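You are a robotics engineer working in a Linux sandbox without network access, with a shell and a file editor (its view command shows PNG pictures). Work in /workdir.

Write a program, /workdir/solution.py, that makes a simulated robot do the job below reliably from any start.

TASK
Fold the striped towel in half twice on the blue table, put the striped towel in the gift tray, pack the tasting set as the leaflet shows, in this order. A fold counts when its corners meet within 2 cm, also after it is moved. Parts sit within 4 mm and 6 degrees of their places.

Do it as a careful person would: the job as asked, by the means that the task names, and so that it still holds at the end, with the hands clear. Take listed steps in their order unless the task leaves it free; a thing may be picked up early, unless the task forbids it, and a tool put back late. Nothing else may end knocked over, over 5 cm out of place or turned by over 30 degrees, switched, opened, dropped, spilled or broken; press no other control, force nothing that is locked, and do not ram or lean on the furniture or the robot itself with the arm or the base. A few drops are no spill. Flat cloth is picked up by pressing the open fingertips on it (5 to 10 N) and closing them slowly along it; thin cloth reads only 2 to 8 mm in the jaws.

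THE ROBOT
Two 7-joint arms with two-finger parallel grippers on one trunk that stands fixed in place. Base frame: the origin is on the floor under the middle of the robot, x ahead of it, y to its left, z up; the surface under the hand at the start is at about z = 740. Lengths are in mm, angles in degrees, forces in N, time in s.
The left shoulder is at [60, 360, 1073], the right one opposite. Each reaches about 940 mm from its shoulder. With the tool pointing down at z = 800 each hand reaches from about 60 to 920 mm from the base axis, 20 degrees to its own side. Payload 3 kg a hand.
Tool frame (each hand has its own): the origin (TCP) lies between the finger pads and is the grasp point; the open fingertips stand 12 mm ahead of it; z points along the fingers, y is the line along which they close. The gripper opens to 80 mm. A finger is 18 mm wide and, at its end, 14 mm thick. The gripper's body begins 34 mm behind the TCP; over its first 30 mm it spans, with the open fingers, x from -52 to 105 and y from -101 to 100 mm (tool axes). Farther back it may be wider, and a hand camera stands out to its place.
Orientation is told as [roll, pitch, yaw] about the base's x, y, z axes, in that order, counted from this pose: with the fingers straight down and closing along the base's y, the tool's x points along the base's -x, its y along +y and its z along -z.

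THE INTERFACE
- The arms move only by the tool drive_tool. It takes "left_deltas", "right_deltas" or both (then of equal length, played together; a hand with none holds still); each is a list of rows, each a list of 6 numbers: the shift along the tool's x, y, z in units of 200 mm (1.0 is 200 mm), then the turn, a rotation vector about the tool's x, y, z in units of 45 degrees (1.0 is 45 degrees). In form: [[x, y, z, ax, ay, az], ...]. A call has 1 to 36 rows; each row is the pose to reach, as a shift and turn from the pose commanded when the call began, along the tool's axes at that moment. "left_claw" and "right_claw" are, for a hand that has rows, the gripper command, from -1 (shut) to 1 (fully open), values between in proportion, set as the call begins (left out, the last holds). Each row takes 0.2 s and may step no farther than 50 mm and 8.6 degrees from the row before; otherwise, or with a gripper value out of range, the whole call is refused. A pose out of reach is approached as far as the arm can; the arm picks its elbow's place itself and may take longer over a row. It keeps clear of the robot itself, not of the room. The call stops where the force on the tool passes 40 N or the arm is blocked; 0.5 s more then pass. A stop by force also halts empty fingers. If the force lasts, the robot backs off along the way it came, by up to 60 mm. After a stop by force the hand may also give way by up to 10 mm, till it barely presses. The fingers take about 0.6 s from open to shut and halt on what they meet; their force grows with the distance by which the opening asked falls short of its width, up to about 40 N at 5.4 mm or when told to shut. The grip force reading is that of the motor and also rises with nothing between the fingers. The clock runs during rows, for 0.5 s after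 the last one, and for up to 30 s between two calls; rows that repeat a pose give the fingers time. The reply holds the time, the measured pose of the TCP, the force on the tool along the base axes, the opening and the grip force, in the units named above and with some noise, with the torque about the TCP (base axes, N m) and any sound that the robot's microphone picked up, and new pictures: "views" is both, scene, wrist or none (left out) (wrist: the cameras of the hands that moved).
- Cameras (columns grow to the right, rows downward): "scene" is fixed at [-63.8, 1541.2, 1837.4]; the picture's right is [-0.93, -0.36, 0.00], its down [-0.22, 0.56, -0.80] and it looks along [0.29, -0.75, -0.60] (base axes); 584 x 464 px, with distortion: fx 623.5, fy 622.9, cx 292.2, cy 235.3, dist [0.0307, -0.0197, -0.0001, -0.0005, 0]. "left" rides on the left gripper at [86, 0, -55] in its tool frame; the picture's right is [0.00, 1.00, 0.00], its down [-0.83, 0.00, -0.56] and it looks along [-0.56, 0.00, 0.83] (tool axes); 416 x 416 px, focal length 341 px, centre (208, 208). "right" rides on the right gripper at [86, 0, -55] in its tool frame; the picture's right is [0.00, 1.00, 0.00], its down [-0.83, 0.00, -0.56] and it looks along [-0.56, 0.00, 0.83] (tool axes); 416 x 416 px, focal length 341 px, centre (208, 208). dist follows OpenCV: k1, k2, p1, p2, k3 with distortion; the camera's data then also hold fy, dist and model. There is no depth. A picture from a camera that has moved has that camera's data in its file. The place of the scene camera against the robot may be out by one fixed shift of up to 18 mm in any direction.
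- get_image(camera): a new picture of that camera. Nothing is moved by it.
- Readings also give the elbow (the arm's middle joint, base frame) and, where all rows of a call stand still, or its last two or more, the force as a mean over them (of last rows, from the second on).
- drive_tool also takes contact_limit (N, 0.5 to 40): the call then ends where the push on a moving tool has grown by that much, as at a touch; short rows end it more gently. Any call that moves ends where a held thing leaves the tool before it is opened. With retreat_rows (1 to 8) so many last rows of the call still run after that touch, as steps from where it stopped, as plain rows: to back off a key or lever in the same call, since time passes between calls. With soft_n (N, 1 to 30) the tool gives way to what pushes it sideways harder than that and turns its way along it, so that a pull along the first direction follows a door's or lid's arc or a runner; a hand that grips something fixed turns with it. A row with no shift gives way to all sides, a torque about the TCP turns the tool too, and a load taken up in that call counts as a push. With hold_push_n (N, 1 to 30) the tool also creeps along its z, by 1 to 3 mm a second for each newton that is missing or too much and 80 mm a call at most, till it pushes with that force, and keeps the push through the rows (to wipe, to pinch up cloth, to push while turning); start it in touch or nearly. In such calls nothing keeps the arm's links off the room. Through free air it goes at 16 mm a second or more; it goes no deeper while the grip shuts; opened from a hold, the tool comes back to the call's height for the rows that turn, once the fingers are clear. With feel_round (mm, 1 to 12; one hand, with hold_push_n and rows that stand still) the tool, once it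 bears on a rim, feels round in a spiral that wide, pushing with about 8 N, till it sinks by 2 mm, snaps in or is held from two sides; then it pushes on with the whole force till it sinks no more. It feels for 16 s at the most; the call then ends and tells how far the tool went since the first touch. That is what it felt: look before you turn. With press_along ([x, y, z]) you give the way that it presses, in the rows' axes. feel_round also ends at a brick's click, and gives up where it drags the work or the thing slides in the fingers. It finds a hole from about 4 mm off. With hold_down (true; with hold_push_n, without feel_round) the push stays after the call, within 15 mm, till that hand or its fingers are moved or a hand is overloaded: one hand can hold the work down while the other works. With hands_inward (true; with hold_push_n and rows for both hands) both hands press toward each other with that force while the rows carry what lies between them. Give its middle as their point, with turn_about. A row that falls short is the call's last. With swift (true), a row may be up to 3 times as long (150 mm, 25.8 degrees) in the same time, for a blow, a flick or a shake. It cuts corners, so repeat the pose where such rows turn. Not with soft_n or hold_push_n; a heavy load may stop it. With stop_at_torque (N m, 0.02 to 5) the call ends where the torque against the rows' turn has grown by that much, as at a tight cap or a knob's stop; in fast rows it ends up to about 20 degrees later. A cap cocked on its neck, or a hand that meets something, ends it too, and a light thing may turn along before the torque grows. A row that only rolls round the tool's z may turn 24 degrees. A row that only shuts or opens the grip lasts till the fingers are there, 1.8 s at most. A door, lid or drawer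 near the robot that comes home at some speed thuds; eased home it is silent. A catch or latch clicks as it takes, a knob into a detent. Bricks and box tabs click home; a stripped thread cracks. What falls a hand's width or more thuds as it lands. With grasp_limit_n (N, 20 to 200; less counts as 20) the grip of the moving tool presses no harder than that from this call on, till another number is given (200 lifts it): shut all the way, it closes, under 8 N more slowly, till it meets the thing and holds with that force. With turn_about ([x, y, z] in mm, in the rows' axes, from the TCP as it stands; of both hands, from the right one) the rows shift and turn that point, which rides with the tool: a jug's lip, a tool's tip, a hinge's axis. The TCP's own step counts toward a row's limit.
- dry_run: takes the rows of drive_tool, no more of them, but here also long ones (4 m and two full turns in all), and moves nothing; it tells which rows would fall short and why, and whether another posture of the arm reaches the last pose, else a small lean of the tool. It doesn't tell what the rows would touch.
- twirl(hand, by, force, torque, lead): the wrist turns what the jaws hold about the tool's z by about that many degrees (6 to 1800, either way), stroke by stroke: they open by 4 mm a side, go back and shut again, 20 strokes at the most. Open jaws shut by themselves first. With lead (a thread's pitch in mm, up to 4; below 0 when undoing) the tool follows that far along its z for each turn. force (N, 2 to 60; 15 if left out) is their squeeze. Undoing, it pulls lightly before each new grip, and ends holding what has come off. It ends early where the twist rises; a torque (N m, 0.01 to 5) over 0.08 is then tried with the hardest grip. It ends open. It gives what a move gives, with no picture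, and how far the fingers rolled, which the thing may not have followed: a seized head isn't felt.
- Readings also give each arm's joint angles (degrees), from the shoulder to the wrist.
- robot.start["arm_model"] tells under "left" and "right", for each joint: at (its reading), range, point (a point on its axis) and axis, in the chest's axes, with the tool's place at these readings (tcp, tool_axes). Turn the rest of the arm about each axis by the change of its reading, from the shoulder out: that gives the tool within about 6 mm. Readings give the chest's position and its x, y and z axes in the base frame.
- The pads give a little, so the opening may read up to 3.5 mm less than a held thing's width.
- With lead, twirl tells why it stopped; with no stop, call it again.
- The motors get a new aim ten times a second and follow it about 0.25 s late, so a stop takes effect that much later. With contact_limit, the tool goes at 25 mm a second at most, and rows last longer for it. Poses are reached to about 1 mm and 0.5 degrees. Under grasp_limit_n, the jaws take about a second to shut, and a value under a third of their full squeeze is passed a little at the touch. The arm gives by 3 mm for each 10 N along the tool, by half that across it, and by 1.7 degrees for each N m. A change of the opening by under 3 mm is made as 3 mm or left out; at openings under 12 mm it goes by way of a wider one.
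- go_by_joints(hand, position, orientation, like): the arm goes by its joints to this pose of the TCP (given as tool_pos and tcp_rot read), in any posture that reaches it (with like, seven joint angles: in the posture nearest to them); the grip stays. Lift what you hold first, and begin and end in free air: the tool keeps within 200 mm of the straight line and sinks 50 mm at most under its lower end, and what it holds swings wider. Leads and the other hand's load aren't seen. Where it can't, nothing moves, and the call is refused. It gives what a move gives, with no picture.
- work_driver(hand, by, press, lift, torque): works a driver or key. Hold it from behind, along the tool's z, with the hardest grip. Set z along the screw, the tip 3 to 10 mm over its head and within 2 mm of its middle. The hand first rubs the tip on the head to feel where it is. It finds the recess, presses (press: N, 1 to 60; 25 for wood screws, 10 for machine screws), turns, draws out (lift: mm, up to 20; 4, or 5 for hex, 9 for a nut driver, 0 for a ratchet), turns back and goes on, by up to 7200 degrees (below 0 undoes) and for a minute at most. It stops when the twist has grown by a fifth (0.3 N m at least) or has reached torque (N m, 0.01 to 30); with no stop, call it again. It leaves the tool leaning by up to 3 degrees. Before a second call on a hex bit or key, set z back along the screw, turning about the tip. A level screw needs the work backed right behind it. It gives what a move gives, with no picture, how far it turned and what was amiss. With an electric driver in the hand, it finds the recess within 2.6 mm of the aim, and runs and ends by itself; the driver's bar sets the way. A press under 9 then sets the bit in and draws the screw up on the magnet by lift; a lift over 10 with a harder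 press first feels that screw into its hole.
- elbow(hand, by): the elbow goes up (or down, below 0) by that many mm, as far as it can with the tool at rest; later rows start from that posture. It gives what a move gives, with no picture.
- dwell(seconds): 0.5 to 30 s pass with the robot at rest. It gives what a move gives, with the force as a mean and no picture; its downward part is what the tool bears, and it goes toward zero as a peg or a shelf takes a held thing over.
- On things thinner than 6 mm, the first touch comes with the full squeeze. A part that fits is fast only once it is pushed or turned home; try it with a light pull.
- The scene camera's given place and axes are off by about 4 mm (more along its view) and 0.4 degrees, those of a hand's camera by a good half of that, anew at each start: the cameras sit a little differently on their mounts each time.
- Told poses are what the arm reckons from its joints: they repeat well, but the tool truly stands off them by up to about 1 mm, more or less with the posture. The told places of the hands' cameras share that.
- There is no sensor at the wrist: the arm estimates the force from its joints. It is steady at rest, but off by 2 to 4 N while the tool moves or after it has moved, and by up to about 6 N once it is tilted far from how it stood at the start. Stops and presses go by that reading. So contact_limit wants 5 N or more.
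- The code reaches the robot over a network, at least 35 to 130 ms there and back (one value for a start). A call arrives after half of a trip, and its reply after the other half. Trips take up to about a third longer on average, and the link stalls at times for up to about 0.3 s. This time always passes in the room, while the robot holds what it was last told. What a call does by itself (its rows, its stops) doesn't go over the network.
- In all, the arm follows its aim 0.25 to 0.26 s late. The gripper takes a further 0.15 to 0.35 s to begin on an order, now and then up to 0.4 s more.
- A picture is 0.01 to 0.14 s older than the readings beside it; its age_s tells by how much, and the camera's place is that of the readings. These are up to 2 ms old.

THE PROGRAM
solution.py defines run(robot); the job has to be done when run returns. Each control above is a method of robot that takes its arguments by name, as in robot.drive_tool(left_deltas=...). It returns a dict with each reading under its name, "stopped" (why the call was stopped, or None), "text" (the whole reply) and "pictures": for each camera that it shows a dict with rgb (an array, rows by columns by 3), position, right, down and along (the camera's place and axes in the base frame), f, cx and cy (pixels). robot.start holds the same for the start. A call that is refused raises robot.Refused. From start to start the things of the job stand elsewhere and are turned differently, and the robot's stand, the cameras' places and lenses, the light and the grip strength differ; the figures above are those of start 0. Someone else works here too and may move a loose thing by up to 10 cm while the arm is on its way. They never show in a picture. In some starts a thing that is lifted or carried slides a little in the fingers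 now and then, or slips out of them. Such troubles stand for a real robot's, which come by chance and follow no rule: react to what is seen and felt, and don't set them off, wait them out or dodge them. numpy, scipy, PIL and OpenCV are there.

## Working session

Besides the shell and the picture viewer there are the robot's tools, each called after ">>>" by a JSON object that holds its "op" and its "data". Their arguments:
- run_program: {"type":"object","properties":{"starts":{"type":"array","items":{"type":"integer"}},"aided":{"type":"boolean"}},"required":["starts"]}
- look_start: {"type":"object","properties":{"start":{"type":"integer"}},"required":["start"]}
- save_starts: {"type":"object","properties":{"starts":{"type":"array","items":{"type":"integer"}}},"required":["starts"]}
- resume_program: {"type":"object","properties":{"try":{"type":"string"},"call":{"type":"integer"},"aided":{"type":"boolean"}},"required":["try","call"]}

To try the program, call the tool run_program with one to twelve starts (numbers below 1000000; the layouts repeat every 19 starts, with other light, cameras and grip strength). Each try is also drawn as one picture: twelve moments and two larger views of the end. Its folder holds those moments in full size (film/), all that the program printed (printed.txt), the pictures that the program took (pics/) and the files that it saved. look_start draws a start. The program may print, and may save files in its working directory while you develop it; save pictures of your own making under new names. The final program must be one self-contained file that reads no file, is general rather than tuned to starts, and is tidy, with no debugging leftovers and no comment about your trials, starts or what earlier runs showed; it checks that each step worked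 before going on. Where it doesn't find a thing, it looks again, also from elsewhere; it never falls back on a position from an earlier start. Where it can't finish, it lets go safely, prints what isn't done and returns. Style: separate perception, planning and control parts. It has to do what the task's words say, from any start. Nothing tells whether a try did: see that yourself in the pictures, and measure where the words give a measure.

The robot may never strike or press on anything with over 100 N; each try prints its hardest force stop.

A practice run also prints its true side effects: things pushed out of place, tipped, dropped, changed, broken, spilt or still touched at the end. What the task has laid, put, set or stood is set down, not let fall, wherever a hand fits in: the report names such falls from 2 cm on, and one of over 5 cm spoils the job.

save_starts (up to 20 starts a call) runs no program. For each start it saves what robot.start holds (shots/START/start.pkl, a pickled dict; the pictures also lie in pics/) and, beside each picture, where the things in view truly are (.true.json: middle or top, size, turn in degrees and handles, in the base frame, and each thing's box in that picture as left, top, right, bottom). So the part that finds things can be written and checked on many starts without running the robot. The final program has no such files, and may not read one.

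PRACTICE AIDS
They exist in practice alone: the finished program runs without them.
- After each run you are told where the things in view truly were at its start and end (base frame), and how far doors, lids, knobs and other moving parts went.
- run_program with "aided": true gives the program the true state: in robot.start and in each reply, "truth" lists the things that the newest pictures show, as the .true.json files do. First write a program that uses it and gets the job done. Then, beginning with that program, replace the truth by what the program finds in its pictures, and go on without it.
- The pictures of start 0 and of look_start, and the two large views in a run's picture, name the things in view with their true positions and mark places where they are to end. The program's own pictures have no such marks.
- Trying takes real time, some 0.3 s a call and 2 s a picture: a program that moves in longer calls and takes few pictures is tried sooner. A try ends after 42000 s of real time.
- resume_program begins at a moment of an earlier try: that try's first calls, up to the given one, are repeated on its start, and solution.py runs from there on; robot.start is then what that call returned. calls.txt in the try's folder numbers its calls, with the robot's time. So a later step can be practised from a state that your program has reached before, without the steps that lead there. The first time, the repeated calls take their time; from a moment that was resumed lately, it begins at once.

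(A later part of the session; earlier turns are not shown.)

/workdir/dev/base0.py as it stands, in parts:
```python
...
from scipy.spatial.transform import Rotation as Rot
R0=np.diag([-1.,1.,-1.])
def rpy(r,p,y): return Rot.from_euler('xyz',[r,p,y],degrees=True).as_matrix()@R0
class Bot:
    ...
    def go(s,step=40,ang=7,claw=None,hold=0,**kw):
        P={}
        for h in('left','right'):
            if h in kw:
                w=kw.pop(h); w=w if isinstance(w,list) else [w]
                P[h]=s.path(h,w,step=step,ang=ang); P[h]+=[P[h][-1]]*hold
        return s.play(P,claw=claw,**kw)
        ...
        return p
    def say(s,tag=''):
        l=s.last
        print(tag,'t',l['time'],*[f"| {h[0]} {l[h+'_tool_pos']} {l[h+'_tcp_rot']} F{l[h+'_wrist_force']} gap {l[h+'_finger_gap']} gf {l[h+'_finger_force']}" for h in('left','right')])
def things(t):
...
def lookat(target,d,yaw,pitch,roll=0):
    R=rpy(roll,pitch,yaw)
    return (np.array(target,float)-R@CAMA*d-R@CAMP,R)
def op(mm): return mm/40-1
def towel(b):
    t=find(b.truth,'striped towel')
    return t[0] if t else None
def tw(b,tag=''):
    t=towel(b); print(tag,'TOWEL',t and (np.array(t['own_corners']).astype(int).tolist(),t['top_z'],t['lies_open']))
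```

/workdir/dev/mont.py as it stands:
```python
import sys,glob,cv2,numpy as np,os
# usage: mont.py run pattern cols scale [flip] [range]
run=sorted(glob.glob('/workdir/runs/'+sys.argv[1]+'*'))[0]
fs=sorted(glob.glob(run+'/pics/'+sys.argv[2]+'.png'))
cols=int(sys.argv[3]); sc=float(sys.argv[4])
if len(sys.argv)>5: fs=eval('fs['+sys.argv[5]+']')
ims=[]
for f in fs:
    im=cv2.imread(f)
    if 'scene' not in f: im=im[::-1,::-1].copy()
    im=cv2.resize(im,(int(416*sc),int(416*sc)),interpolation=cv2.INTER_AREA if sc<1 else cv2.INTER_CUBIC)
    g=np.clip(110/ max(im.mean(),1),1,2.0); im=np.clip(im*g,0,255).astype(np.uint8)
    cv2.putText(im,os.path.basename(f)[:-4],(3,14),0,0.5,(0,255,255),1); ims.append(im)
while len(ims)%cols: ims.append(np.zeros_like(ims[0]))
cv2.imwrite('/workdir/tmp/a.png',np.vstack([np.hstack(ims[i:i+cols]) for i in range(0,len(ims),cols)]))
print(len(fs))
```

View /workdir/tmp/a.png

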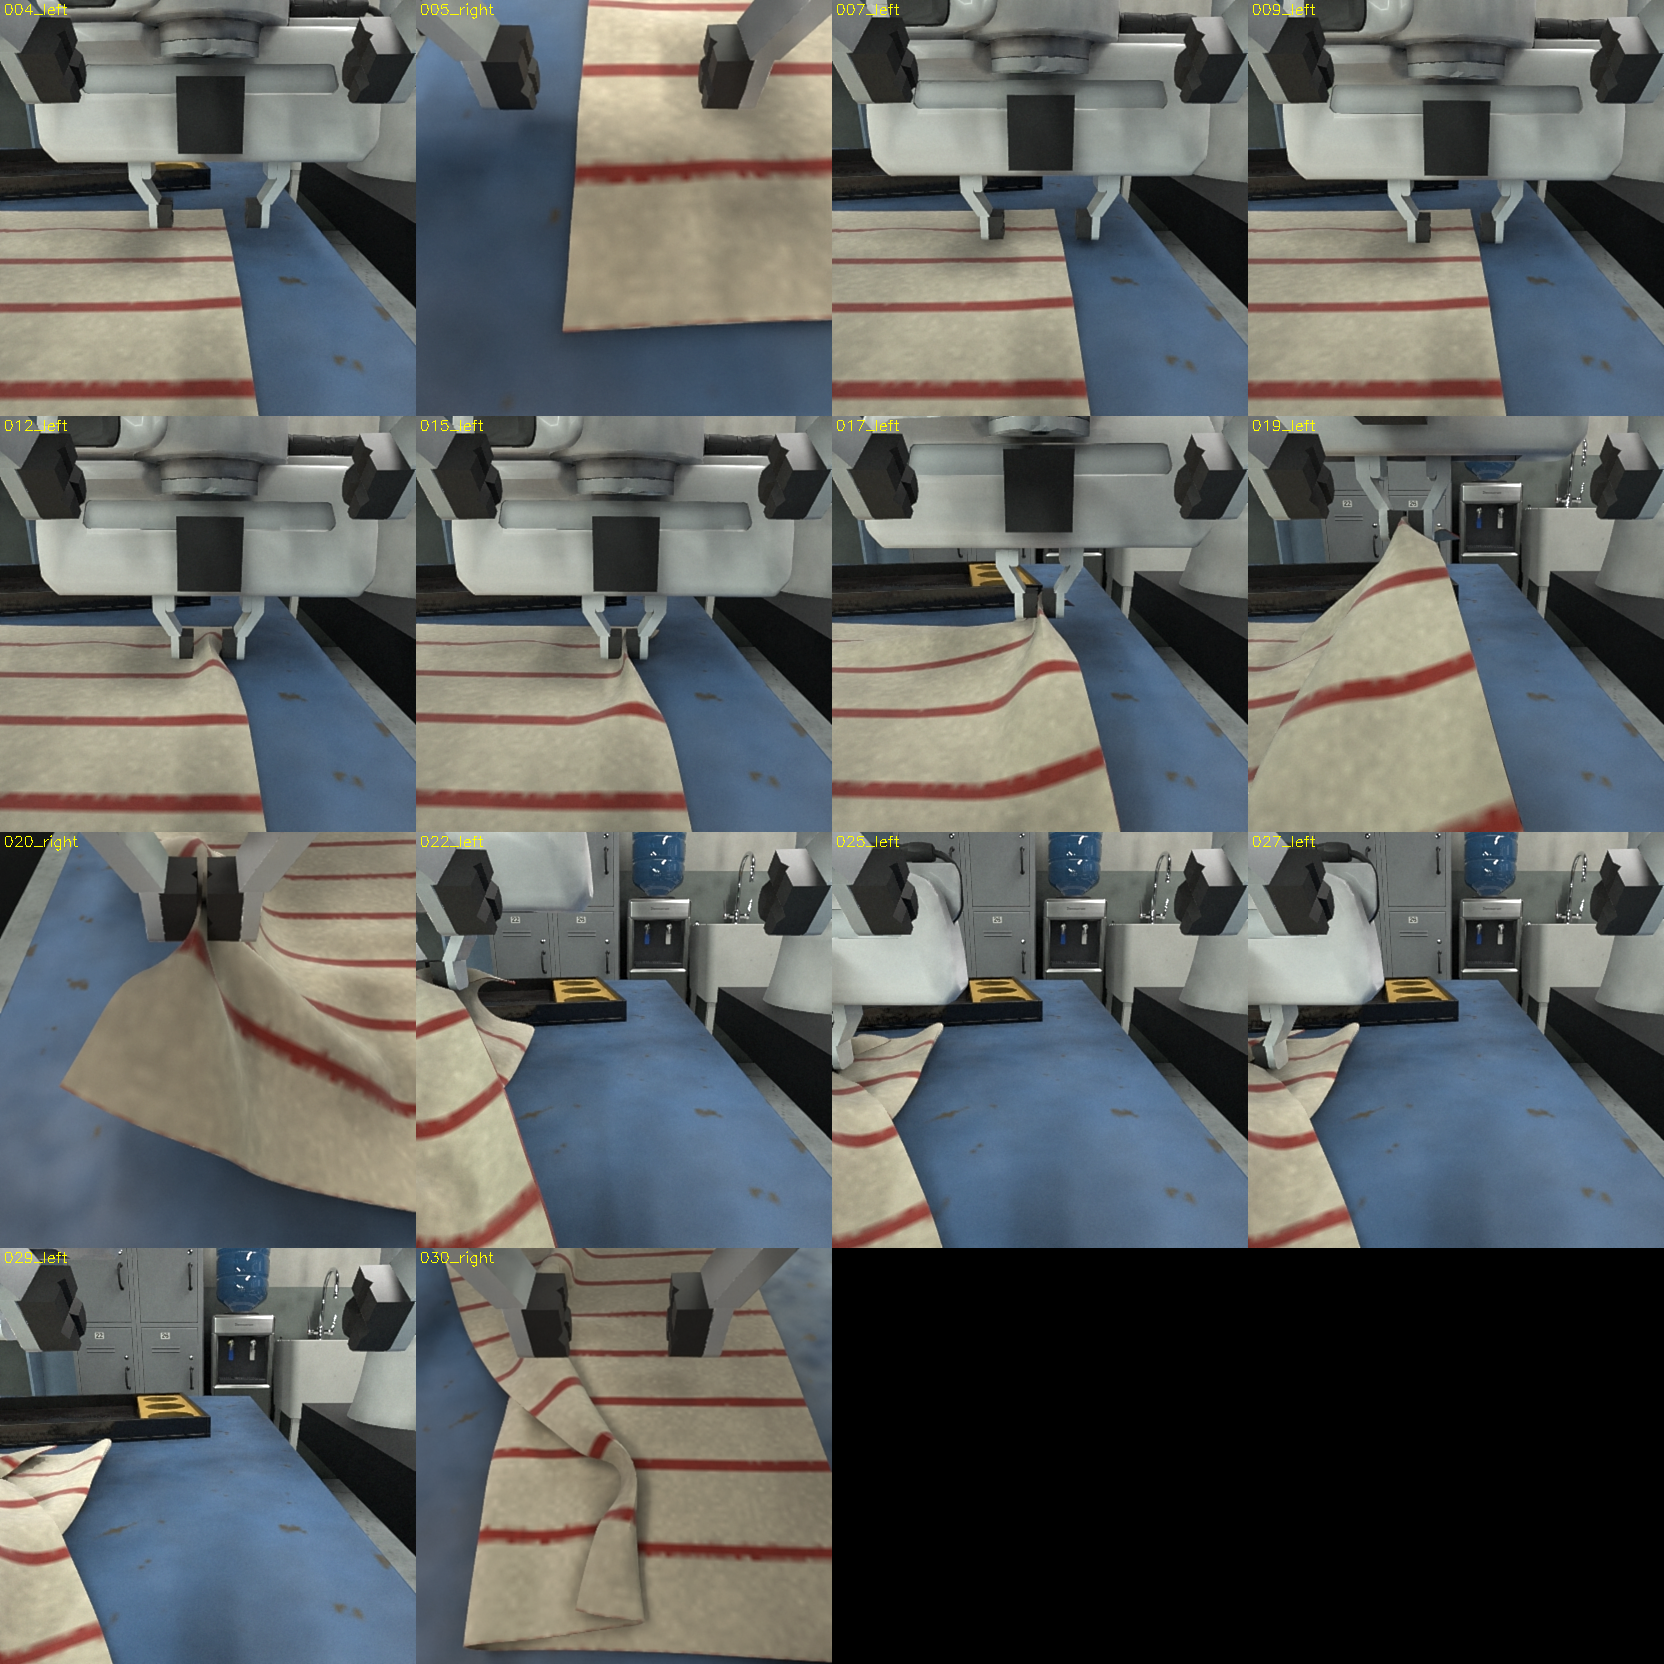

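>>> {"op": "save_starts", "data": {"starts": [19,38,57,76,95,114]}}

```text
shots/19: start.pkl, pics/000_scene.true.json, pics/000_right.true.json, pics/000_left.true.json
shots/38: start.pkl, pics/000_scene.true.json, pics/000_right.true.json, pics/000_left.true.json
shots/57: start.pkl, pics/000_scene.true.json, pics/000_right.true.json, pics/000_left.true.json
shots/76: start.pkl, pics/000_scene.true.json, pics/000_right.true.json, pics/000_left.true.json
shots/95: start.pkl, pics/000_scene.true.json, pics/000_right.true.json, pics/000_left.true.json
shots/114: start.pkl, pics/000_scene.true.json, pics/000_right.true.json, pics/000_left.true.json
```

```bash
cd /workdir; python3 -c "
import pickle,json
for i in (0,19,38,57,76,95,114):
    d=pickle.load(open(f'shots/{i}/start.pkl','rb'))
    t=json.load(open(f'shots/{i}/pics/000_scene.true.json'))['things']
    print(i,d['left_tool_pos'],d['right_tool_pos'],d['pictures']['scene']['position'],d['pictures']['scene']['f'],d['pictures']['left']['f'],[o.get('corners') for o in t if 'corners' in o],[o.get('top') for o in t if 'top' in o])
"
```

```text
0 [571.2, 301.8, 1047.7] [629.1, -217.3, 1080.5] [ -63.8 1541.2 1837.4] 623.5 341.2 [[[311.0, 206.0, 741.0], [313.0, -188.0, 742.0], [610.0, -187.0, 741.0], [608.0, 208.0, 741.0]]] [[590.0, 10.0, 740.0], [540.0, -321.0, 745.0]]
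19 [552.1, 285.9, 1017.7] [615.4, -292.4, 1017.8] [  90.5 -939.9 1340.1] 457.3 341.2 [[[311.0, 206.0, 741.0], [313.0, -188.0, 742.0], [610.0, -187.0, 741.0], [608.0, 208.0, 741.0]]] [[590.0, 10.0, 740.0], [540.0, -321.0, 745.0]]
38 [553.1, 179.7, 1046.9] [512.6, -219.9, 986.1] [  -6.8  927.  1289.3] 445.3 341.2 [[[311.0, 206.0, 741.0], [313.0, -188.0, 742.0], [610.0, -187.0, 741.0], [608.0, 208.0, 741.0]]] [[590.0, 10.0, 740.0], [540.0, -321.0, 745.0]]
57 [528.5, 224.3, 993.2] [522.6, -267.1, 1058.3] [   2.3 -874.8 1371.9] 475.0 341.2 [[[311.0, 206.0, 741.0], [313.0, -188.0, 742.0], [610.0, -187.0, 741.0], [608.0, 208.0, 741.0]]] [[590.0, 10.0, 740.0], [540.0, -321.0, 745.0]]
76 [517.3, 155.7, 1042.1] [494.0, -215.7, 1000.0] [  -5.8  752.  1573.8] 490.9 341.2 [[[311.0, 206.0, 741.0], [313.0, -188.0, 742.0], [610.0, -187.0, 741.0], [608.0, 208.0, 741.0]]] [[590.0, 10.0, 740.0], [540.0, -321.0, 745.0]]
95 [514.5, 186.3, 1000.3] [498.1, -229.9, 1031.7] [  28.5  860.6 1461.5] 416.8 341.2 [[[311.0, 206.0, 741.0], [313.0, -188.0, 742.0], [610.0, -187.0, 741.0], [608.0, 208.0, 741.0]]] [[590.0, 10.0, 740.0], [540.0, -321.0, 745.0]]
114 [593.7, 249.0, 1083.6] [530.9, -196.9, 1021.1] [ -44.7 1158.  1652.5] 569.9 341.2 [[[311.0, 206.0, 741.0], [313.0, -188.0, 742.0], [610.0, -187.0, 741.0], [608.0, 208.0, 741.0]]] [[590.0, 10.0, 740.0], [540.0, -321.0, 745.0]]
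```

```bash
cd /workdir && cat >> dev/base0.py <<'E'
def variant(robot):
    y=robot.start['left_tool_pos'][1]
    K=[301.8,285.9,179.7,224.3,155.7,186.3,249.0]
    return int(np.argmin([abs(y-k) for k in K]))
def unit(v): v=np.array(v,float); return v/np.linalg.norm(v)
Z=np.array([0,0,1.])
def tilt(R,u,deg):
    "lean the hand's body toward u"
    return Rot.from_rotvec(np.cross(Z,u)*np.radians(deg)).as_matrix()@R
def rel(b,h,d,R=None): return (b.cmd[h][0]+np.array(d,float),b.cmd[h][1] if R is None else R)
E
cat > dev/e3.py <<'E'
def run(robot):
    b=Bot(robot); v=variant(robot); print('variant',v)
    C=np.array(towel(b)['own_corners']); C[:,2]=752
    NL,NR,FR,FL=C
    X=np.array([1.,0,0]); Y=np.array([0,1.,0])
    W=32
    if v==0:
        u=-X; src={'left':FL,'right':FR}; dst={'left':NL,'right':NR}
        yaw={'left':0,'right':0}; inw={'left':-Y,'right':Y}
        off={h:u*8+inw[h]*(W/2-3) for h in src}; sweep={h:inw[h]*10 for h in src}; land={h:-u*10+inw[h]*14 for h in src}
    elif v==1:
        u=X; dst={'left':FL,'right':FR}; src={'left':NL,'right':NR}
        yaw={'left':-90,'right':90}; inw={'left':-Y,'right':Y}
        off={h:inw[h]*10+u*(W/2-3) for h in src}; sweep={h:u*10 for h in src}; land={h:-u*22+inw[h]*10 for h in src}
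    else:
        u=-X; src={'left':FL,'right':FR}; dst={'left':NL,'right':NR}
        yaw={'left':-45,'right':45}; inw={'left':-Y,'right':Y}
        dg={h:unit(u+inw[h]) for h in src}
        off={h:dg[h]*(W/2+2) for h in src}; sweep={h:dg[h]*10 for h in src}; land={h:unit(-u+inw[h])*24 for h in src}
    H=('left','right')
    R={h:rpy(0,0,yaw[h]) for h in H}
    b.go(**{h:[(src[h]+off[h]+Z*120,R[h]),(src[h]+off[h]+Z*10,R[h])] for h in H},claw={h:op(W) for h in H})
    b.go(**{h:(src[h]+off[h]+Z*2,R[h]) for h in H},views='wrist'); b.say()
    b.go(**{h:b.cmd[h] for h in H},hold=4,hold_push_n=7); b.say('press')
    b.go(**{h:rel(b,h,sweep[h]) for h in H},step=2.6,hold=2,hold_push_n=7,claw={h:-1 for h in H},grasp_limit_n=40,views='wrist'); b.say('pinch'); tw(b)
    L=297
    P={}
    for h in H:
        a=b.cmd[h][0]; e=dst[h]+land[h]+Z*14
        f=lambda t,z: np.r_[(a+(e-a)*t)[:2],752+z]
        P[h]=[(f(0.03,25),R[h]),(f(.3,95),R[h]),(f(.5,112),R[h])]
    b.go(**P,step=20,views='wrist'); b.say('top'); tw(b)
    for h in H:
        a=src[h]; e=dst[h]+land[h]
        f=lambda t,z: np.r_[(a+(e-a)*t)[:2]*[1,0]+[0,e[1]],752+z]
        P[h]=[(f(.72,85),tilt(R[h],u,8)),(f(.93,38),tilt(R[h],u,15)),(f(1,12),tilt(R[h],u,15))]
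    b.go(**P,step=20,views='wrist'); b.say('land'); tw(b)
    b.go(**{h:b.cmd[h] for h in H},claw={h:op(30) for h in H},views='wrist'); b.say('open'); tw(b)
    b.go(**{h:[rel(b,h,u*35+Z*8),rel(b,h,u*35+Z*100)] for h in H},step=15); b.say('up'); tw(b)
    m=(dst['left']+dst['right'])/2-u*75
    b.go(left=lookat(m+Y*130,250,0,20),right=lookat(m-Y*130,250,0,20),views='wrist',claw={h:1 for h in H}); tw(b,'END')
E
cat dev/base0.py dev/e3.py > solution.py
```

```text
(no output)
```

>>> {"op": "run_program", "data": {"starts": [0,19,38], "aided": true}}

```text
start 0: the program ran to its end; ended at 29 s after 9 calls; force stops 2, the hardest at 43 N; side effects: none; picture: runs/005_start0/film.png
truly, at the start (base frame, mm): striped towel middle [460.0, 10.0, 741.0], its own corners [[311.0, 206.0, 741.0], [313.0, -188.0, 742.0], [610.0, -187.0, 741.0], [608.0, 208.0, 741.0]], 98% lying open; blue table top [590.0, 10.0, 740.0], turned -90.0 degrees; gift tray top [540.0, -321.0, 745.0], turned 102.0 degrees; gift tray middle [506.0, -328.0, 752.0], turned 102.0 degrees; tea caddy middle [565.0, 345.0, 772.0], turned -120.0 degrees; tea caddy middle [402.0, 289.0, 772.0], turned -98.0 degrees; tasting cup middle [651.0, 464.0, 765.0], turned -124.0 degrees; cup infuser middle [612.0, 256.0, 760.0], turned 102.0 degrees; cup lid middle [485.0, 499.0, 752.0], turned 132.0 degrees; caddy lid middle [407.0, 363.0, 749.0], turned -93.0 degrees; caddy lid middle [309.0, 261.0, 749.0], turned -114.0 degrees; samples carton middle [825.0, -430.0, 805.0], turned -93.0 degrees; leaflet middle [809.0, 57.0, 873.0], turned -92.0 degrees
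truly, at the end (base frame, mm): striped towel middle [392.0, 57.0, 743.0], its own corners [[212.0, 198.0, 728.0], [358.0, -171.0, 742.0], [607.0, -24.0, 741.0], [320.0, 216.0, 753.0]], 70% lying open; blue table top [590.0, 10.0, 740.0], turned -90.0 degrees; gift tray top [544.0, -296.0, 745.0], turned 106.0 degrees; gift tray middle [511.0, -305.0, 752.0], turned 106.0 degrees; tea caddy middle [565.0, 345.0, 772.0], turned -120.0 degrees; tea caddy middle [402.0, 289.0, 772.0], turned -98.0 degrees; tasting cup middle [651.0, 464.0, 765.0], turned -124.0 degrees; cup infuser middle [612.0, 263.0, 760.0], turned 100.0 degrees; cup lid middle [485.0, 499.0, 752.0], turned 132.0 degrees; caddy lid middle [407.0, 363.0, 749.0], turned -93.0 degrees; caddy lid middle [309.0, 261.0, 749.0], turned -114.0 degrees
variant 0
STOPPED stopped in row 9 (right hand): the force on the tool passed its limit at 40 N (the readings are from after the stop); the commanded pose is now the measured one
STOPPED stopped in row 1 (right hand): the force on the tool passed its limit at 43 N (the readings are from after the stop); the commanded pose is now the measured one
 t 3.6 | l [600.3, 195.0, 758.7] [-0.2, -0.1, 0.1] F[-1.4, 1.1, 1.1] gap 31.9 gf 0.0 | r [606.9, -172.2, 775.0] [-1.0, -0.5, -0.3] F[-0.1, 0.5, 1.3] gap 32.5 gf 0.1
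press t 5.2 | l [600.1, 194.8, 753.3] [-0.3, -0.1, 0.1] F[-1.0, -0.5, 4.8] gap 31.9 gf 0.0 | r [607.2, -172.1, 775.0] [-1.0, -0.5, -0.5] F[-3.5, -0.5, 7.3] gap 32.5 gf 0.7
pinch t 6.9 | l [600.5, 185.2, 753.4] [-0.2, -0.1, 0.2] F[0.8, 1.7, 4.9] gap 2.3 gf 39.8 | r [608.0, -163.4, 775.4] [-0.8, -0.7, -0.2] F[-1.0, -2.4, 7.6] gap 0.0 gf 30.6
 TOWEL ([[314, 216, 741], [318, -183, 742], [614, -170, 741], [607, 185, 741]], 753.0, 0.99)
top t 9.7 | l [460.4, 188.8, 862.3] [0.1, 0.3, 0.1] F[1.5, 1.3, -0.7] gap 2.3 gf 39.3 | r [465.3, -168.3, 862.0] [0.1, 0.0, -0.1] F[0.6, 0.0, 0.2] gap 0.0 gf 31.5
 TOWEL ([[240, 202, 741], [349, -181, 742], [636, -96, 741], [466, 189, 849]], 862.0, 0.86)
land t 16.9 | l [320.8, 192.0, 762.9] [0.1, -14.9, 0.0] F[1.5, 0.8, 1.1] gap 2.3 gf 39.2 | r [323.0, -173.4, 761.7] [0.2, -15.0, -0.1] F[0.6, -0.1, -1.3] gap 0.0 gf 30.9
 TOWEL ([[212, 199, 728], [358, -171, 742], [605, -25, 741], [330, 192, 752]], 764.0, 0.7)
open t 22.5 | l [320.3, 192.0, 762.9] [0.1, -14.9, 0.0] F[1.4, 0.5, 0.6] gap 30.2 gf 0.1 | r [322.7, -173.2, 761.8] [0.2, -14.9, -0.1] F[0.2, -0.1, -1.3] gap 29.9 gf 0.1
 TOWEL ([[212, 198, 728], [358, -171, 742], [607, -24, 741], [325, 205, 755]], 767.0, 0.7)
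up t 25.5 | l [285.9, 191.9, 863.1] [0.2, -14.9, -0.1] F[-2.4, 0.4, -1.0] gap 30.2 gf 0.0 | r [287.5, -173.1, 861.9] [0.3, -15.1, 0.0] F[0.2, 1.9, -1.3] gap 29.9 gf 0.0
 TOWEL ([[212, 198, 728], [358, -171, 742], [607, -24, 741], [320, 216, 753]], 764.0, 0.7)
END TOWEL ([[212, 198, 728], [358, -171, 742], [607, -24, 741], [320, 216, 753]], 764.0, 0.7)

start 19: the program ran to its end; ended at 20 s after 9 calls; force stops 0; side effects: none; picture: runs/005_start19/film.png
truly, at the start (base frame, mm): striped towel middle [460.0, 10.0, 741.0], its own corners [[311.0, 206.0, 741.0], [313.0, -188.0, 742.0], [610.0, -187.0, 741.0], [608.0, 208.0, 741.0]], 98% lying open; blue table top [590.0, 10.0, 740.0], turned -90.0 degrees; gift tray top [540.0, -321.0, 745.0], turned 102.0 degrees; gift tray middle [506.0, -328.0, 752.0], turned 102.0 degrees; tea caddy middle [565.0, 345.0, 772.0], turned -120.0 degrees; tea caddy middle [402.0, 289.0, 772.0], turned -98.0 degrees; tasting cup middle [651.0, 464.0, 765.0], turned -124.0 degrees; cup infuser middle [612.0, 256.0, 760.0], turned 102.0 degrees; cup lid middle [485.0, 499.0, 752.0], turned 132.0 degrees; caddy lid middle [407.0, 363.0, 749.0], turned -93.0 degrees; caddy lid middle [309.0, 261.0, 749.0], turned -114.0 degrees; samples carton middle [825.0, -430.0, 805.0], turned -93.0 degrees; leaflet middle [809.0, 57.0, 873.0], turned -92.0 degrees
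truly, at the end (base frame, mm): striped towel middle [533.0, 15.0, 742.0], its own corners [[595.0, 208.0, 757.0], [599.0, -178.0, 743.0], [603.0, -186.0, 741.0], [614.0, 212.0, 741.0]], 52% lying open; blue table top [590.0, 10.0, 740.0], turned -90.0 degrees; gift tray top [540.0, -321.0, 745.0], turned 102.0 degrees; gift tray middle [506.0, -328.0, 752.0], turned 102.0 degrees; tea caddy middle [565.0, 345.0, 772.0], turned -120.0 degrees; tea caddy middle [402.0, 289.0, 772.0], turned -98.0 degrees; tasting cup middle [651.0, 464.0, 765.0], turned -124.0 degrees; cup infuser middle [612.0, 256.0, 760.0], turned 102.0 degrees; cup lid middle [485.0, 499.0, 752.0], turned 132.0 degrees; caddy lid middle [407.0, 363.0, 749.0], turned -93.0 degrees; caddy lid middle [309.0, 261.0, 749.0], turned -114.0 degrees; leaflet middle [809.0, 57.0, 873.0], turned -92.0 degrees; samples carton middle [825.0, -430.0, 805.0], turned -93.0 degrees
variant 1
 t 4.5 | l [323.5, 195.2, 754.2] [0.2, 0.1, -90.1] F[0.3, -1.1, 2.5] gap 32.4 gf 0.1 | r [325.3, -178.5, 754.2] [0.1, 0.1, 90.0] F[-0.7, -0.6, 0.7] gap 31.9 gf 0.3
press t 6.1 | l [324.3, 195.1, 753.5] [0.4, 0.1, -90.0] F[-1.1, -0.3, 13.3] gap 32.2 gf 0.0 | r [326.0, -178.2, 754.0] [-0.2, 0.0, 90.0] F[-1.7, -0.1, 2.1] gap 31.9 gf 0.2
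pinch t 7.9 | l [333.9, 195.5, 753.9] [0.0, 0.1, -90.0] F[0.8, -0.5, 11.8] gap 2.3 gf 37.1 | r [336.1, -178.2, 753.9] [-0.3, -0.1, 90.0] F[-0.8, -1.7, 4.8] gap 1.4 gf 37.4
 TOWEL ([[334, 206, 741], [336, -176, 755], [604, -188, 741], [601, 211, 741]], 755.0, 0.95)
top t 10.5 | l [459.8, 197.5, 862.7] [0.2, -0.2, -90.0] F[0.2, -0.9, 1.5] gap 2.3 gf 37.1 | r [462.6, -178.2, 861.1] [0.6, 0.1, 90.0] F[-1.9, -0.3, 0.6] gap 1.4 gf 37.0
 TOWEL ([[460, 208, 850], [463, -176, 862], [603, -187, 741], [609, 211, 741]], 862.0, 0.58)
land t 12.9 | l [586.4, 198.5, 763.2] [-14.6, -0.1, -90.1] F[-0.4, -0.3, 0.0] gap 2.3 gf 37.2 | r [588.4, -177.2, 761.7] [15.1, 0.0, 90.0] F[-0.8, -1.0, 0.4] gap 1.4 gf 37.3
 TOWEL ([[583, 209, 751], [589, -175, 763], [603, -186, 741], [614, 212, 741]], 763.0, 0.52)
open t 14.1 | l [586.7, 198.3, 762.8] [-14.7, -0.1, -90.1] F[-0.2, -0.3, -0.8] gap 30.4 gf 0.2 | r [587.6, -177.5, 761.1] [15.1, 0.0, 90.0] F[0.4, -0.7, 1.0] gap 30.4 gf 0.1
 TOWEL ([[595, 208, 757], [598, -178, 748], [603, -186, 741], [614, 212, 741]], 757.0, 0.52)
up t 16.6 | l [621.3, 198.7, 863.1] [-14.8, -0.1, -90.1] F[1.1, -0.4, -0.2] gap 30.4 gf 0.1 | r [623.2, -177.6, 860.4] [15.2, 0.1, 90.0] F[-0.2, -1.8, -0.4] gap 30.4 gf 0.1
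 TOWEL ([[595, 208, 757], [599, -178, 743], [603, -186, 741], [614, 212, 741]], 757.0, 0.52)
END TOWEL ([[595, 208, 757], [599, -178, 743], [603, -186, 741], [614, 212, 741]], 757.0, 0.52)

start 38: the program ran to its end; ended at 19 s after 9 calls; force stops 2, the hardest at 42 N; side effects: none; picture: runs/005_start38/film.png
truly, at the start (base frame, mm): striped towel middle [460.0, 10.0, 741.0], its own corners [[311.0, 206.0, 741.0], [313.0, -188.0, 742.0], [610.0, -187.0, 741.0], [608.0, 208.0, 741.0]], 98% lying open; blue table top [590.0, 10.0, 740.0], turned -90.0 degrees; gift tray top [540.0, -321.0, 745.0], turned 102.0 degrees; gift tray middle [506.0, -328.0, 752.0], turned 102.0 degrees; tea caddy middle [565.0, 345.0, 772.0], turned -120.0 degrees; tea caddy middle [402.0, 289.0, 772.0], turned -98.0 degrees; tasting cup middle [651.0, 464.0, 765.0], turned -124.0 degrees; cup infuser middle [612.0, 256.0, 760.0], turned 102.0 degrees; cup lid middle [485.0, 499.0, 752.0], turned 132.0 degrees; caddy lid middle [407.0, 363.0, 749.0], turned -93.0 degrees; caddy lid middle [309.0, 261.0, 749.0], turned -114.0 degrees; leaflet middle [809.0, 57.0, 873.0], turned -92.0 degrees; samples carton middle [825.0, -430.0, 805.0], turned -93.0 degrees
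truly, at the end (base frame, mm): striped towel middle [399.0, 57.0, 742.0], its own corners [[206.0, 189.0, 717.0], [358.0, -176.0, 742.0], [622.0, -37.0, 741.0], [339.0, 205.0, 743.0]], 78% lying open; blue table top [590.0, 10.0, 740.0], turned -90.0 degrees; gift tray top [531.0, -307.0, 745.0], turned 107.0 degrees; gift tray middle [499.0, -317.0, 752.0], turned 107.0 degrees; tea caddy middle [565.0, 345.0, 772.0], turned -120.0 degrees; tea caddy middle [402.0, 289.0, 772.0], turned -98.0 degrees; tasting cup middle [651.0, 464.0, 765.0], turned -124.0 degrees; cup infuser middle [612.0, 258.0, 760.0], turned 104.0 degrees; cup lid middle [485.0, 499.0, 752.0], turned 132.0 degrees; caddy lid middle [407.0, 363.0, 749.0], turned -93.0 degrees; caddy lid middle [309.0, 261.0, 749.0], turned -114.0 degrees; leaflet middle [809.0, 57.0, 873.0], turned -92.0 degrees
variant 2
STOPPED stopped in row 10 (right hand): the force on the tool passed its limit at 40 N (the readings are from after the stop); the commanded pose is now the measured one
STOPPED stopped in row 1 (right hand): the force on the tool passed its limit at 42 N (the readings are from after the stop); the commanded pose is now the measured one
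 t 3.7 | l [594.7, 194.5, 758.7] [-0.1, 0.2, -45.0] F[-1.5, 0.5, -1.2] gap 32.0 gf 0.0 | r [605.6, -173.2, 775.6] [-1.5, -0.3, 44.8] F[-1.8, 1.0, 1.8] gap 32.0 gf 0.1
press t 5.3 | l [595.5, 194.8, 753.9] [-0.1, 0.0, -45.0] F[-1.5, -0.1, 7.8] gap 32.0 gf 0.4 | r [605.8, -172.9, 775.7] [-1.4, -0.4, 44.7] F[-2.9, 0.0, 6.2] gap 32.1 gf 0.0
pinch t 7.0 | l [588.9, 187.9, 753.9] [-0.1, 0.0, -45.0] F[-0.2, 2.3, 7.3] gap 2.9 gf 3.9 | r [600.5, -166.0, 776.2] [-1.5, -0.6, 44.7] F[1.3, -4.0, 6.5] gap 0.0 gf 24.5
 TOWEL ([[317, 215, 741], [314, -183, 742], [608, -178, 741], [591, 190, 740]], 752.0, 1.0)
top t 9.6 | l [457.4, 188.6, 860.1] [-0.1, 0.1, -45.0] F[-1.1, -0.6, 0.1] gap 2.7 gf 3.1 | r [463.8, -168.6, 861.7] [0.1, 0.0, 45.1] F[0.9, -1.0, -0.7] gap 0.0 gf 24.3
 TOWEL ([[250, 204, 741], [341, -184, 742], [631, -114, 741], [461, 191, 840]], 856.0, 0.88)
land t 12.3 | l [326.6, 188.4, 761.6] [10.4, -10.3, -45.9] F[-1.7, 1.6, 1.9] gap 2.9 gf 2.5 | r [327.8, -170.3, 762.4] [-10.5, -10.6, 45.9] F[1.0, -1.2, 1.7] gap 0.0 gf 24.5
 TOWEL ([[206, 189, 716], [358, -176, 742], [621, -36, 741], [336, 192, 744]], 762.0, 0.78)
open t 13.4 | l [326.8, 188.5, 761.5] [10.9, -10.4, -45.9] F[-1.8, 1.5, 2.6] gap 29.9 gf 0.0 | r [328.0, -170.0, 761.8] [-10.5, -10.6, 45.9] F[0.4, -1.3, 1.9] gap 29.9 gf 0.1
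 TOWEL ([[206, 189, 717], [358, -176, 742], [622, -37, 741], [339, 204, 744]], 763.0, 0.78)
up t 16.2 | l [292.1, 188.9, 846.0] [10.9, -10.4, -45.9] F[0.0, 3.9, 0.3] gap 29.9 gf 0.1 | r [293.1, -170.8, 861.0] [-10.5, -10.6, 45.9] F[0.5, -0.4, 0.8] gap 29.9 gf 0.0
 TOWEL ([[206, 189, 717], [358, -176, 742], [622, -37, 741], [339, 205, 743]], 762.0, 0.78)
END TOWEL ([[206, 189, 717], [358, -176, 742], [622, -37, 741], [339, 205, 743]], 762.0, 0.78)
```

```bash
cd /workdir; ls runs; for r in 004 005 006; do cat runs/$r*/printed.txt | cut -c1-230; done
```

```text
002_start0
003_start0
005_start0
005_start19
005_start38
variant 0
STOPPED stopped in row 9 (right hand): the force on the tool passed its limit at 40 N (the readings are from after the stop); the commanded pose is now the measured one
STOPPED stopped in row 1 (right hand): the force on the tool passed its limit at 43 N (the readings are from after the stop); the commanded pose is now the measured one
 t 3.6 | l [600.3, 195.0, 758.7] [-0.2, -0.1, 0.1] F[-1.4, 1.1, 1.1] gap 31.9 gf 0.0 | r [606.9, -172.2, 775.0] [-1.0, -0.5, -0.3] F[-0.1, 0.5, 1.3] gap 32.5 gf 0.1
press t 5.2 | l [600.1, 194.8, 753.3] [-0.3, -0.1, 0.1] F[-1.0, -0.5, 4.8] gap 31.9 gf 0.0 | r [607.2, -172.1, 775.0] [-1.0, -0.5, -0.5] F[-3.5, -0.5, 7.3] gap 32.5 gf 0.7
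pinch t 6.9 | l [600.5, 185.2, 753.4] [-0.2, -0.1, 0.2] F[0.8, 1.7, 4.9] gap 2.3 gf 39.8 | r [608.0, -163.4, 775.4] [-0.8, -0.7, -0.2] F[-1.0, -2.4, 7.6] gap 0.0 gf 30.6
 TOWEL ([[314, 216, 741], [318, -183, 742], [614, -170, 741], [607, 185, 741]], 753.0, 0.99)
top t 9.7 | l [460.4, 188.8, 862.3] [0.1, 0.3, 0.1] F[1.5, 1.3, -0.7] gap 2.3 gf 39.3 | r [465.3, -168.3, 862.0] [0.1, 0.0, -0.1] F[0.6, 0.0, 0.2] gap 0.0 gf 31.5
 TOWEL ([[240, 202, 741], [349, -181, 742], [636, -96, 741], [466, 189, 849]], 862.0, 0.86)
land t 16.9 | l [320.8, 192.0, 762.9] [0.1, -14.9, 0.0] F[1.5, 0.8, 1.1] gap 2.3 gf 39.2 | r [323.0, -173.4, 761.7] [0.2, -15.0, -0.1] F[0.6, -0.1, -1.3] gap 0.0 gf 30.9
 TOWEL ([[212, 199, 728], [358, -171, 742], [605, -25, 741], [330, 192, 752]], 764.0, 0.7)
open t 22.5 | l [320.3, 192.0, 762.9] [0.1, -14.9, 0.0] F[1.4, 0.5, 0.6] gap 30.2 gf 0.1 | r [322.7, -173.2, 761.8] [0.2, -14.9, -0.1] F[0.2, -0.1, -1.3] gap 29.9 gf 0.1
 TOWEL ([[212, 198, 728], [358, -171, 742], [607, -24, 741], [325, 205, 755]], 767.0, 0.7)
up t 25.5 | l [285.9, 191.9, 863.1] [0.2, -14.9, -0.1] F[-2.4, 0.4, -1.0] gap 30.2 gf 0.0 | r [287.5, -173.1, 861.9] [0.3, -15.1, 0.0] F[0.2, 1.9, -1.3] gap 29.9 gf 0.0
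 TOWEL ([[212, 198, 728], [358, -171, 742], [607, -24, 741], [320, 216, 753]], 764.0, 0.7)
END TOWEL ([[212, 198, 728], [358, -171, 742], [607, -24, 741], [320, 216, 753]], 764.0, 0.7)
variant 1
 t 4.5 | l [323.5, 195.2, 754.2] [0.2, 0.1, -90.1] F[0.3, -1.1, 2.5] gap 32.4 gf 0.1 | r [325.3, -178.5, 754.2] [0.1, 0.1, 90.0] F[-0.7, -0.6, 0.7] gap 31.9 gf 0.3
press t 6.1 | l [324.3, 195.1, 753.5] [0.4, 0.1, -90.0] F[-1.1, -0.3, 13.3] gap 32.2 gf 0.0 | r [326.0, -178.2, 754.0] [-0.2, 0.0, 90.0] F[-1.7, -0.1, 2.1] gap 31.9 gf 0.2
pinch t 7.9 | l [333.9, 195.5, 753.9] [0.0, 0.1, -90.0] F[0.8, -0.5, 11.8] gap 2.3 gf 37.1 | r [336.1, -178.2, 753.9] [-0.3, -0.1, 90.0] F[-0.8, -1.7, 4.8] gap 1.4 gf 37.4
 TOWEL ([[334, 206, 741], [336, -176, 755], [604, -188, 741], [601, 211, 741]], 755.0, 0.95)
top t 10.5 | l [459.8, 197.5, 862.7] [0.2, -0.2, -90.0] F[0.2, -0.9, 1.5] gap 2.3 gf 37.1 | r [462.6, -178.2, 861.1] [0.6, 0.1, 90.0] F[-1.9, -0.3, 0.6] gap 1.4 gf 37.0
 TOWEL ([[460, 208, 850], [463, -176, 862], [603, -187, 741], [609, 211, 741]], 862.0, 0.58)
land t 12.9 | l [586.4, 198.5, 763.2] [-14.6, -0.1, -90.1] F[-0.4, -0.3, 0.0] gap 2.3 gf 37.2 | r [588.4, -177.2, 761.7] [15.1, 0.0, 90.0] F[-0.8, -1.0, 0.4] gap 1.4 gf 37.3
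 TOWEL ([[583, 209, 751], [589, -175, 763], [603, -186, 741], [614, 212, 741]], 763.0, 0.52)
open t 14.1 | l [586.7, 198.3, 762.8] [-14.7, -0.1, -90.1] F[-0.2, -0.3, -0.8] gap 30.4 gf 0.2 | r [587.6, -177.5, 761.1] [15.1, 0.0, 90.0] F[0.4, -0.7, 1.0] gap 30.4 gf 0.1
 TOWEL ([[595, 208, 757], [598, -178, 748], [603, -186, 741], [614, 212, 741]], 757.0, 0.52)
up t 16.6 | l [621.3, 198.7, 863.1] [-14.8, -0.1, -90.1] F[1.1, -0.4, -0.2] gap 30.4 gf 0.1 | r [623.2, -177.6, 860.4] [15.2, 0.1, 90.0] F[-0.2, -1.8, -0.4] gap 30.4 gf 0.1
 TOWEL ([[595, 208, 757], [599, -178, 743], [603, -186, 741], [614, 212, 741]], 757.0, 0.52)
END TOWEL ([[595, 208, 757], [599, -178, 743], [603, -186, 741], [614, 212, 741]], 757.0, 0.52)
variant 2
STOPPED stopped in row 10 (right hand): the force on the tool passed its limit at 40 N (the readings are from after the stop); the commanded pose is now the measured one
STOPPED stopped in row 1 (right hand): the force on the tool passed its limit at 42 N (the readings are from after the stop); the commanded pose is now the measured one
 t 3.7 | l [594.7, 194.5, 758.7] [-0.1, 0.2, -45.0] F[-1.5, 0.5, -1.2] gap 32.0 gf 0.0 | r [605.6, -173.2, 775.6] [-1.5, -0.3, 44.8] F[-1.8, 1.0, 1.8] gap 32.0 gf 0.1
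press t 5.3 | l [595.5, 194.8, 753.9] [-0.1, 0.0, -45.0] F[-1.5, -0.1, 7.8] gap 32.0 gf 0.4 | r [605.8, -172.9, 775.7] [-1.4, -0.4, 44.7] F[-2.9, 0.0, 6.2] gap 32.1 gf 0.0
pinch t 7.0 | l [588.9, 187.9, 753.9] [-0.1, 0.0, -45.0] F[-0.2, 2.3, 7.3] gap 2.9 gf 3.9 | r [600.5, -166.0, 776.2] [-1.5, -0.6, 44.7] F[1.3, -4.0, 6.5] gap 0.0 gf 24.5
 TOWEL ([[317, 215, 741], [314, -183, 742], [608, -178, 741], [591, 190, 740]], 752.0, 1.0)
top t 9.6 | l [457.4, 188.6, 860.1] [-0.1, 0.1, -45.0] F[-1.1, -0.6, 0.1] gap 2.7 gf 3.1 | r [463.8, -168.6, 861.7] [0.1, 0.0, 45.1] F[0.9, -1.0, -0.7] gap 0.0 gf 24.3
 TOWEL ([[250, 204, 741], [341, -184, 742], [631, -114, 741], [461, 191, 840]], 856.0, 0.88)
land t 12.3 | l [326.6, 188.4, 761.6] [10.4, -10.3, -45.9] F[-1.7, 1.6, 1.9] gap 2.9 gf 2.5 | r [327.8, -170.3, 762.4] [-10.5, -10.6, 45.9] F[1.0, -1.2, 1.7] gap 0.0 gf 24.5
 TOWEL ([[206, 189, 716], [358, -176, 742], [621, -36, 741], [336, 192, 744]], 762.0, 0.78)
open t 13.4 | l [326.8, 188.5, 761.5] [10.9, -10.4, -45.9] F[-1.8, 1.5, 2.6] gap 29.9 gf 0.0 | r [328.0, -170.0, 761.8] [-10.5, -10.6, 45.9] F[0.4, -1.3, 1.9] gap 29.9 gf 0.1
 TOWEL ([[206, 189, 717], [358, -176, 742], [622, -37, 741], [339, 204, 744]], 763.0, 0.78)
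up t 16.2 | l [292.1, 188.9, 846.0] [10.9, -10.4, -45.9] F[0.0, 3.9, 0.3] gap 29.9 gf 0.1 | r [293.1, -170.8, 861.0] [-10.5, -10.6, 45.9] F[0.5, -0.4, 0.8] gap 29.9 gf 0.0
 TOWEL ([[206, 189, 717], [358, -176, 742], [622, -37, 741], [339, 205, 743]], 762.0, 0.78)
END TOWEL ([[206, 189, 717], [358, -176, 742], [622, -37, 741], [339, 205, 743]], 762.0, 0.78)cat: 'runs/004*/printed.txt': No such file or directory
cat: 'runs/006*/printed.txt': No such file or directory
```

```bash
cd /workdir; python3 dev/mont.py 005_start19 '*[tf]' 4 0.85 2:
```

```text
12
```

View /workdir/tmp/a.png

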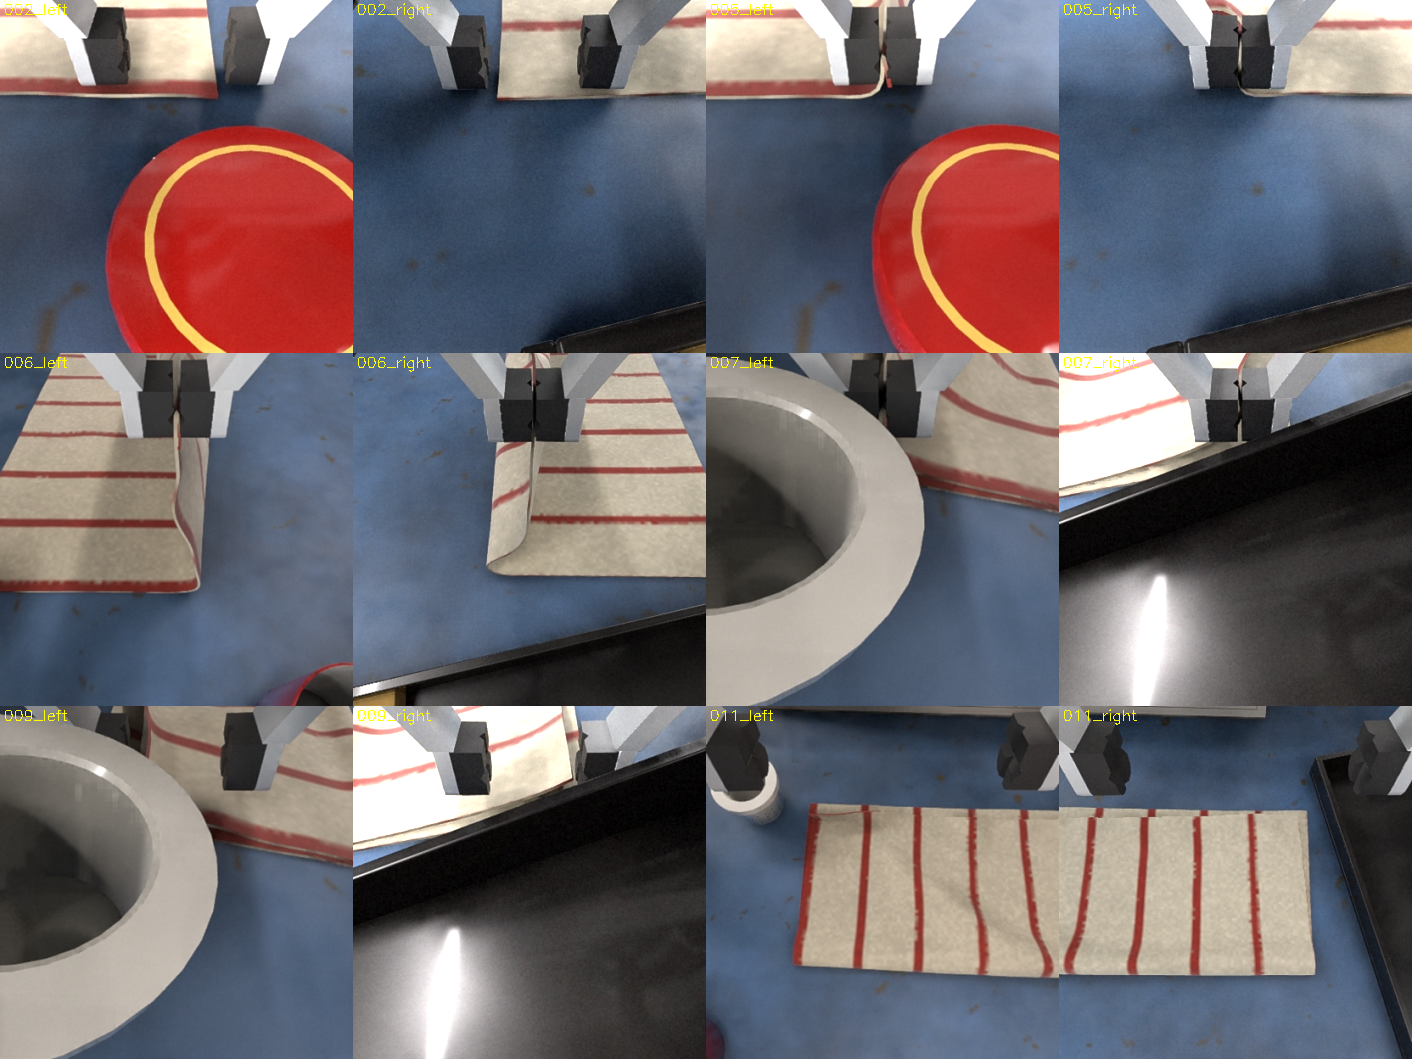

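```bash
cd /workdir && python3 - <<'E'
s=open('dev/base0.py').read()
s=s.replace("R0=np.diag","""_LOG=open('log.txt','w')
def print(*a):
    _LOG.write(' '.join(str(x) for x in a)+'\\n'); _LOG.flush()
R0=np.diag""",1)
s=s.replace("""print(tag,'t',l['time'],*[f"| {h[0]} {l[h+'_tool_pos']} {l[h+'_tcp_rot']} F{l[h+'_wrist_force']} gap {l[h+'_finger_gap']} gf {l[h+'_finger_force']}" for h in('left','right')])""",
"""print(tag,'t',l['time'],*[f"| {h[0]} {l[h+'_tool_pos']} Fz{l[h+'_wrist_force'][2]} gap {l[h+'_finger_gap']} gf {l[h+'_finger_force']}" for h in hands])""").replace("def say(s,tag=''):","def say(s,tag='',hands=('left','right')):")
open('dev/base0.py','w').write(s)
E
cat > dev/e4.py <<'E'
X=np.array([1.,0,0]); Y=np.array([0,1.,0]); H=('left','right')
def fold1(b,W,lift):
    C=np.array(towel(b)['own_corners']); C[:,2]=753
    NL,NR,FR,FL=C
    u=X; src={'left':NL,'right':NR}
    yaw={'left':-90,'right':90}; inw={'left':-Y,'right':Y}
    off={h:inw[h]*12+u*(W/2-3) for h in src}
    R={h:rpy(0,0,yaw[h]) for h in H}
    b.go(**{h:[(src[h]+off[h]+Z*120,R[h]),(src[h]+off[h]+Z*10,R[h])] for h in H},claw={h:op(W) for h in H})
    b.go(**{h:(src[h]+off[h]-Z*1.0,R[h]) for h in H},step=5); b.say('press')
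    b.go(**{h:rel(b,h,u*(W/2-4)) for h in H},step=3,hold=2,hold_push_n=7,claw={h:-1 for h in H},grasp_limit_n=40); b.say('pinch'); tw(b)
    a={h:b.cmd[h][0] for h in H}
    b.go(**{h:[(a[h]+Z*20,R[h]),(a[h]+Z*lift,R[h])] for h in H},step=25,views='wrist'); b.say('lift'); tw(b)
    C=np.array(towel(b)['own_corners']); C[:,2]=753; dst={'left':C[3],'right':C[2]}
    P={}
    f=lambda h,d,z: np.array([dst[h][0]-d,a[h][1],753+z])
    b.go(**{h:[(f(h,150,112),R[h]),(f(h,85,90),R[h])] for h in H},step=20,views='wrist'); b.say('3/4'); tw(b)
    C=np.array(towel(b)['own_corners']); C[:,2]=753; dst={'left':C[3],'right':C[2]}
    b.go(**{h:[(f(h,40,40),tilt(R[h],u,8)),(f(h,18,8),tilt(R[h],u,12))] for h in H},step=20); b.say('land'); tw(b)
    b.go(**{h:[(f(h,18,8),tilt(R[h],u,12))]*2+[(f(h,14,4),R[h]),(f(h,-25,4),R[h]),(f(h,-25,100),R[h])] for h in H},claw={h:op(25) for h in H},step=20); b.say('up'); tw(b)
    m=(dst['left']+dst['right'])/2-u*75
    b.go(left=lookat(m+Y*130,250,0,20),right=lookat(m-Y*130,250,0,20),views='wrist'); tw(b,'FOLD1')
def fold2(b,W):
    C=np.array(towel(b)['own_corners']); C[:,2]=754
    xm=(C[:,0].mean()-75); yl=max(C[0][1],C[3][1]); yr=(C[1][1]+C[2][1])/2
    u=-Y; h='left'; R=rpy(0,0,0)
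    g=np.array([xm,yl,754])+u*(W/2-3)
    obs=lookat([xm,-60,800],330,90,-20)
    b.go(left=[(g+Z*120,R),(g+Z*10,R)],right=[(np.array([xm,-350,1000]),rpy(0,0,0))],claw={h:op(W)})
    b.go(left=(g-Z*1.5,R),step=5,views='wrist'); b.say('press',[h])
    b.go(left=rel(b,h,u*(W/2-4)),step=3,hold=2,hold_push_n=7,claw={h:-1},grasp_limit_n=40,views='wrist'); b.say('pinch',[h]); tw(b)
    f=lambda d,z: np.array([xm,yr+d,754+z])
    b.go(left=[(f(360,30),R),(f(290,110),R)],step=20,views='wrist'); b.say('lift',[h]); tw(b)
    b.go(left=[(f(198,155),R),(f(100,115),R)],step=20,views='wrist'); b.say('3/4',[h]); tw(b)
    C=np.array(towel(b)['own_corners']); yr=(C[1][1]+C[2][1])/2
    b.go(left=[(f(45,50),tilt(R,u,8)),(f(18,12),tilt(R,u,12))],step=20,views='wrist'); b.say('land',[h]); tw(b)
    b.go(left=[(f(18,12),tilt(R,u,12))]*2+[(f(14,12),R),(f(0,14),R),(f(0,100),R)],claw={h:op(20)},step=20); b.say('up',[h]); tw(b)
    b.go(left=lookat(f(100,0),280,0,20),views='wrist',claw={h:1}); tw(b,'FOLD2')
def run(robot):
    b=Bot(robot); v=variant(robot); print('variant',v)
    fold1(b,[22,26,32][v],[70,90,110][v]); fold2(b,[26,32,40][v])
E
cat dev/base0.py dev/e4.py > solution.py
```

```text
(no output)
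```

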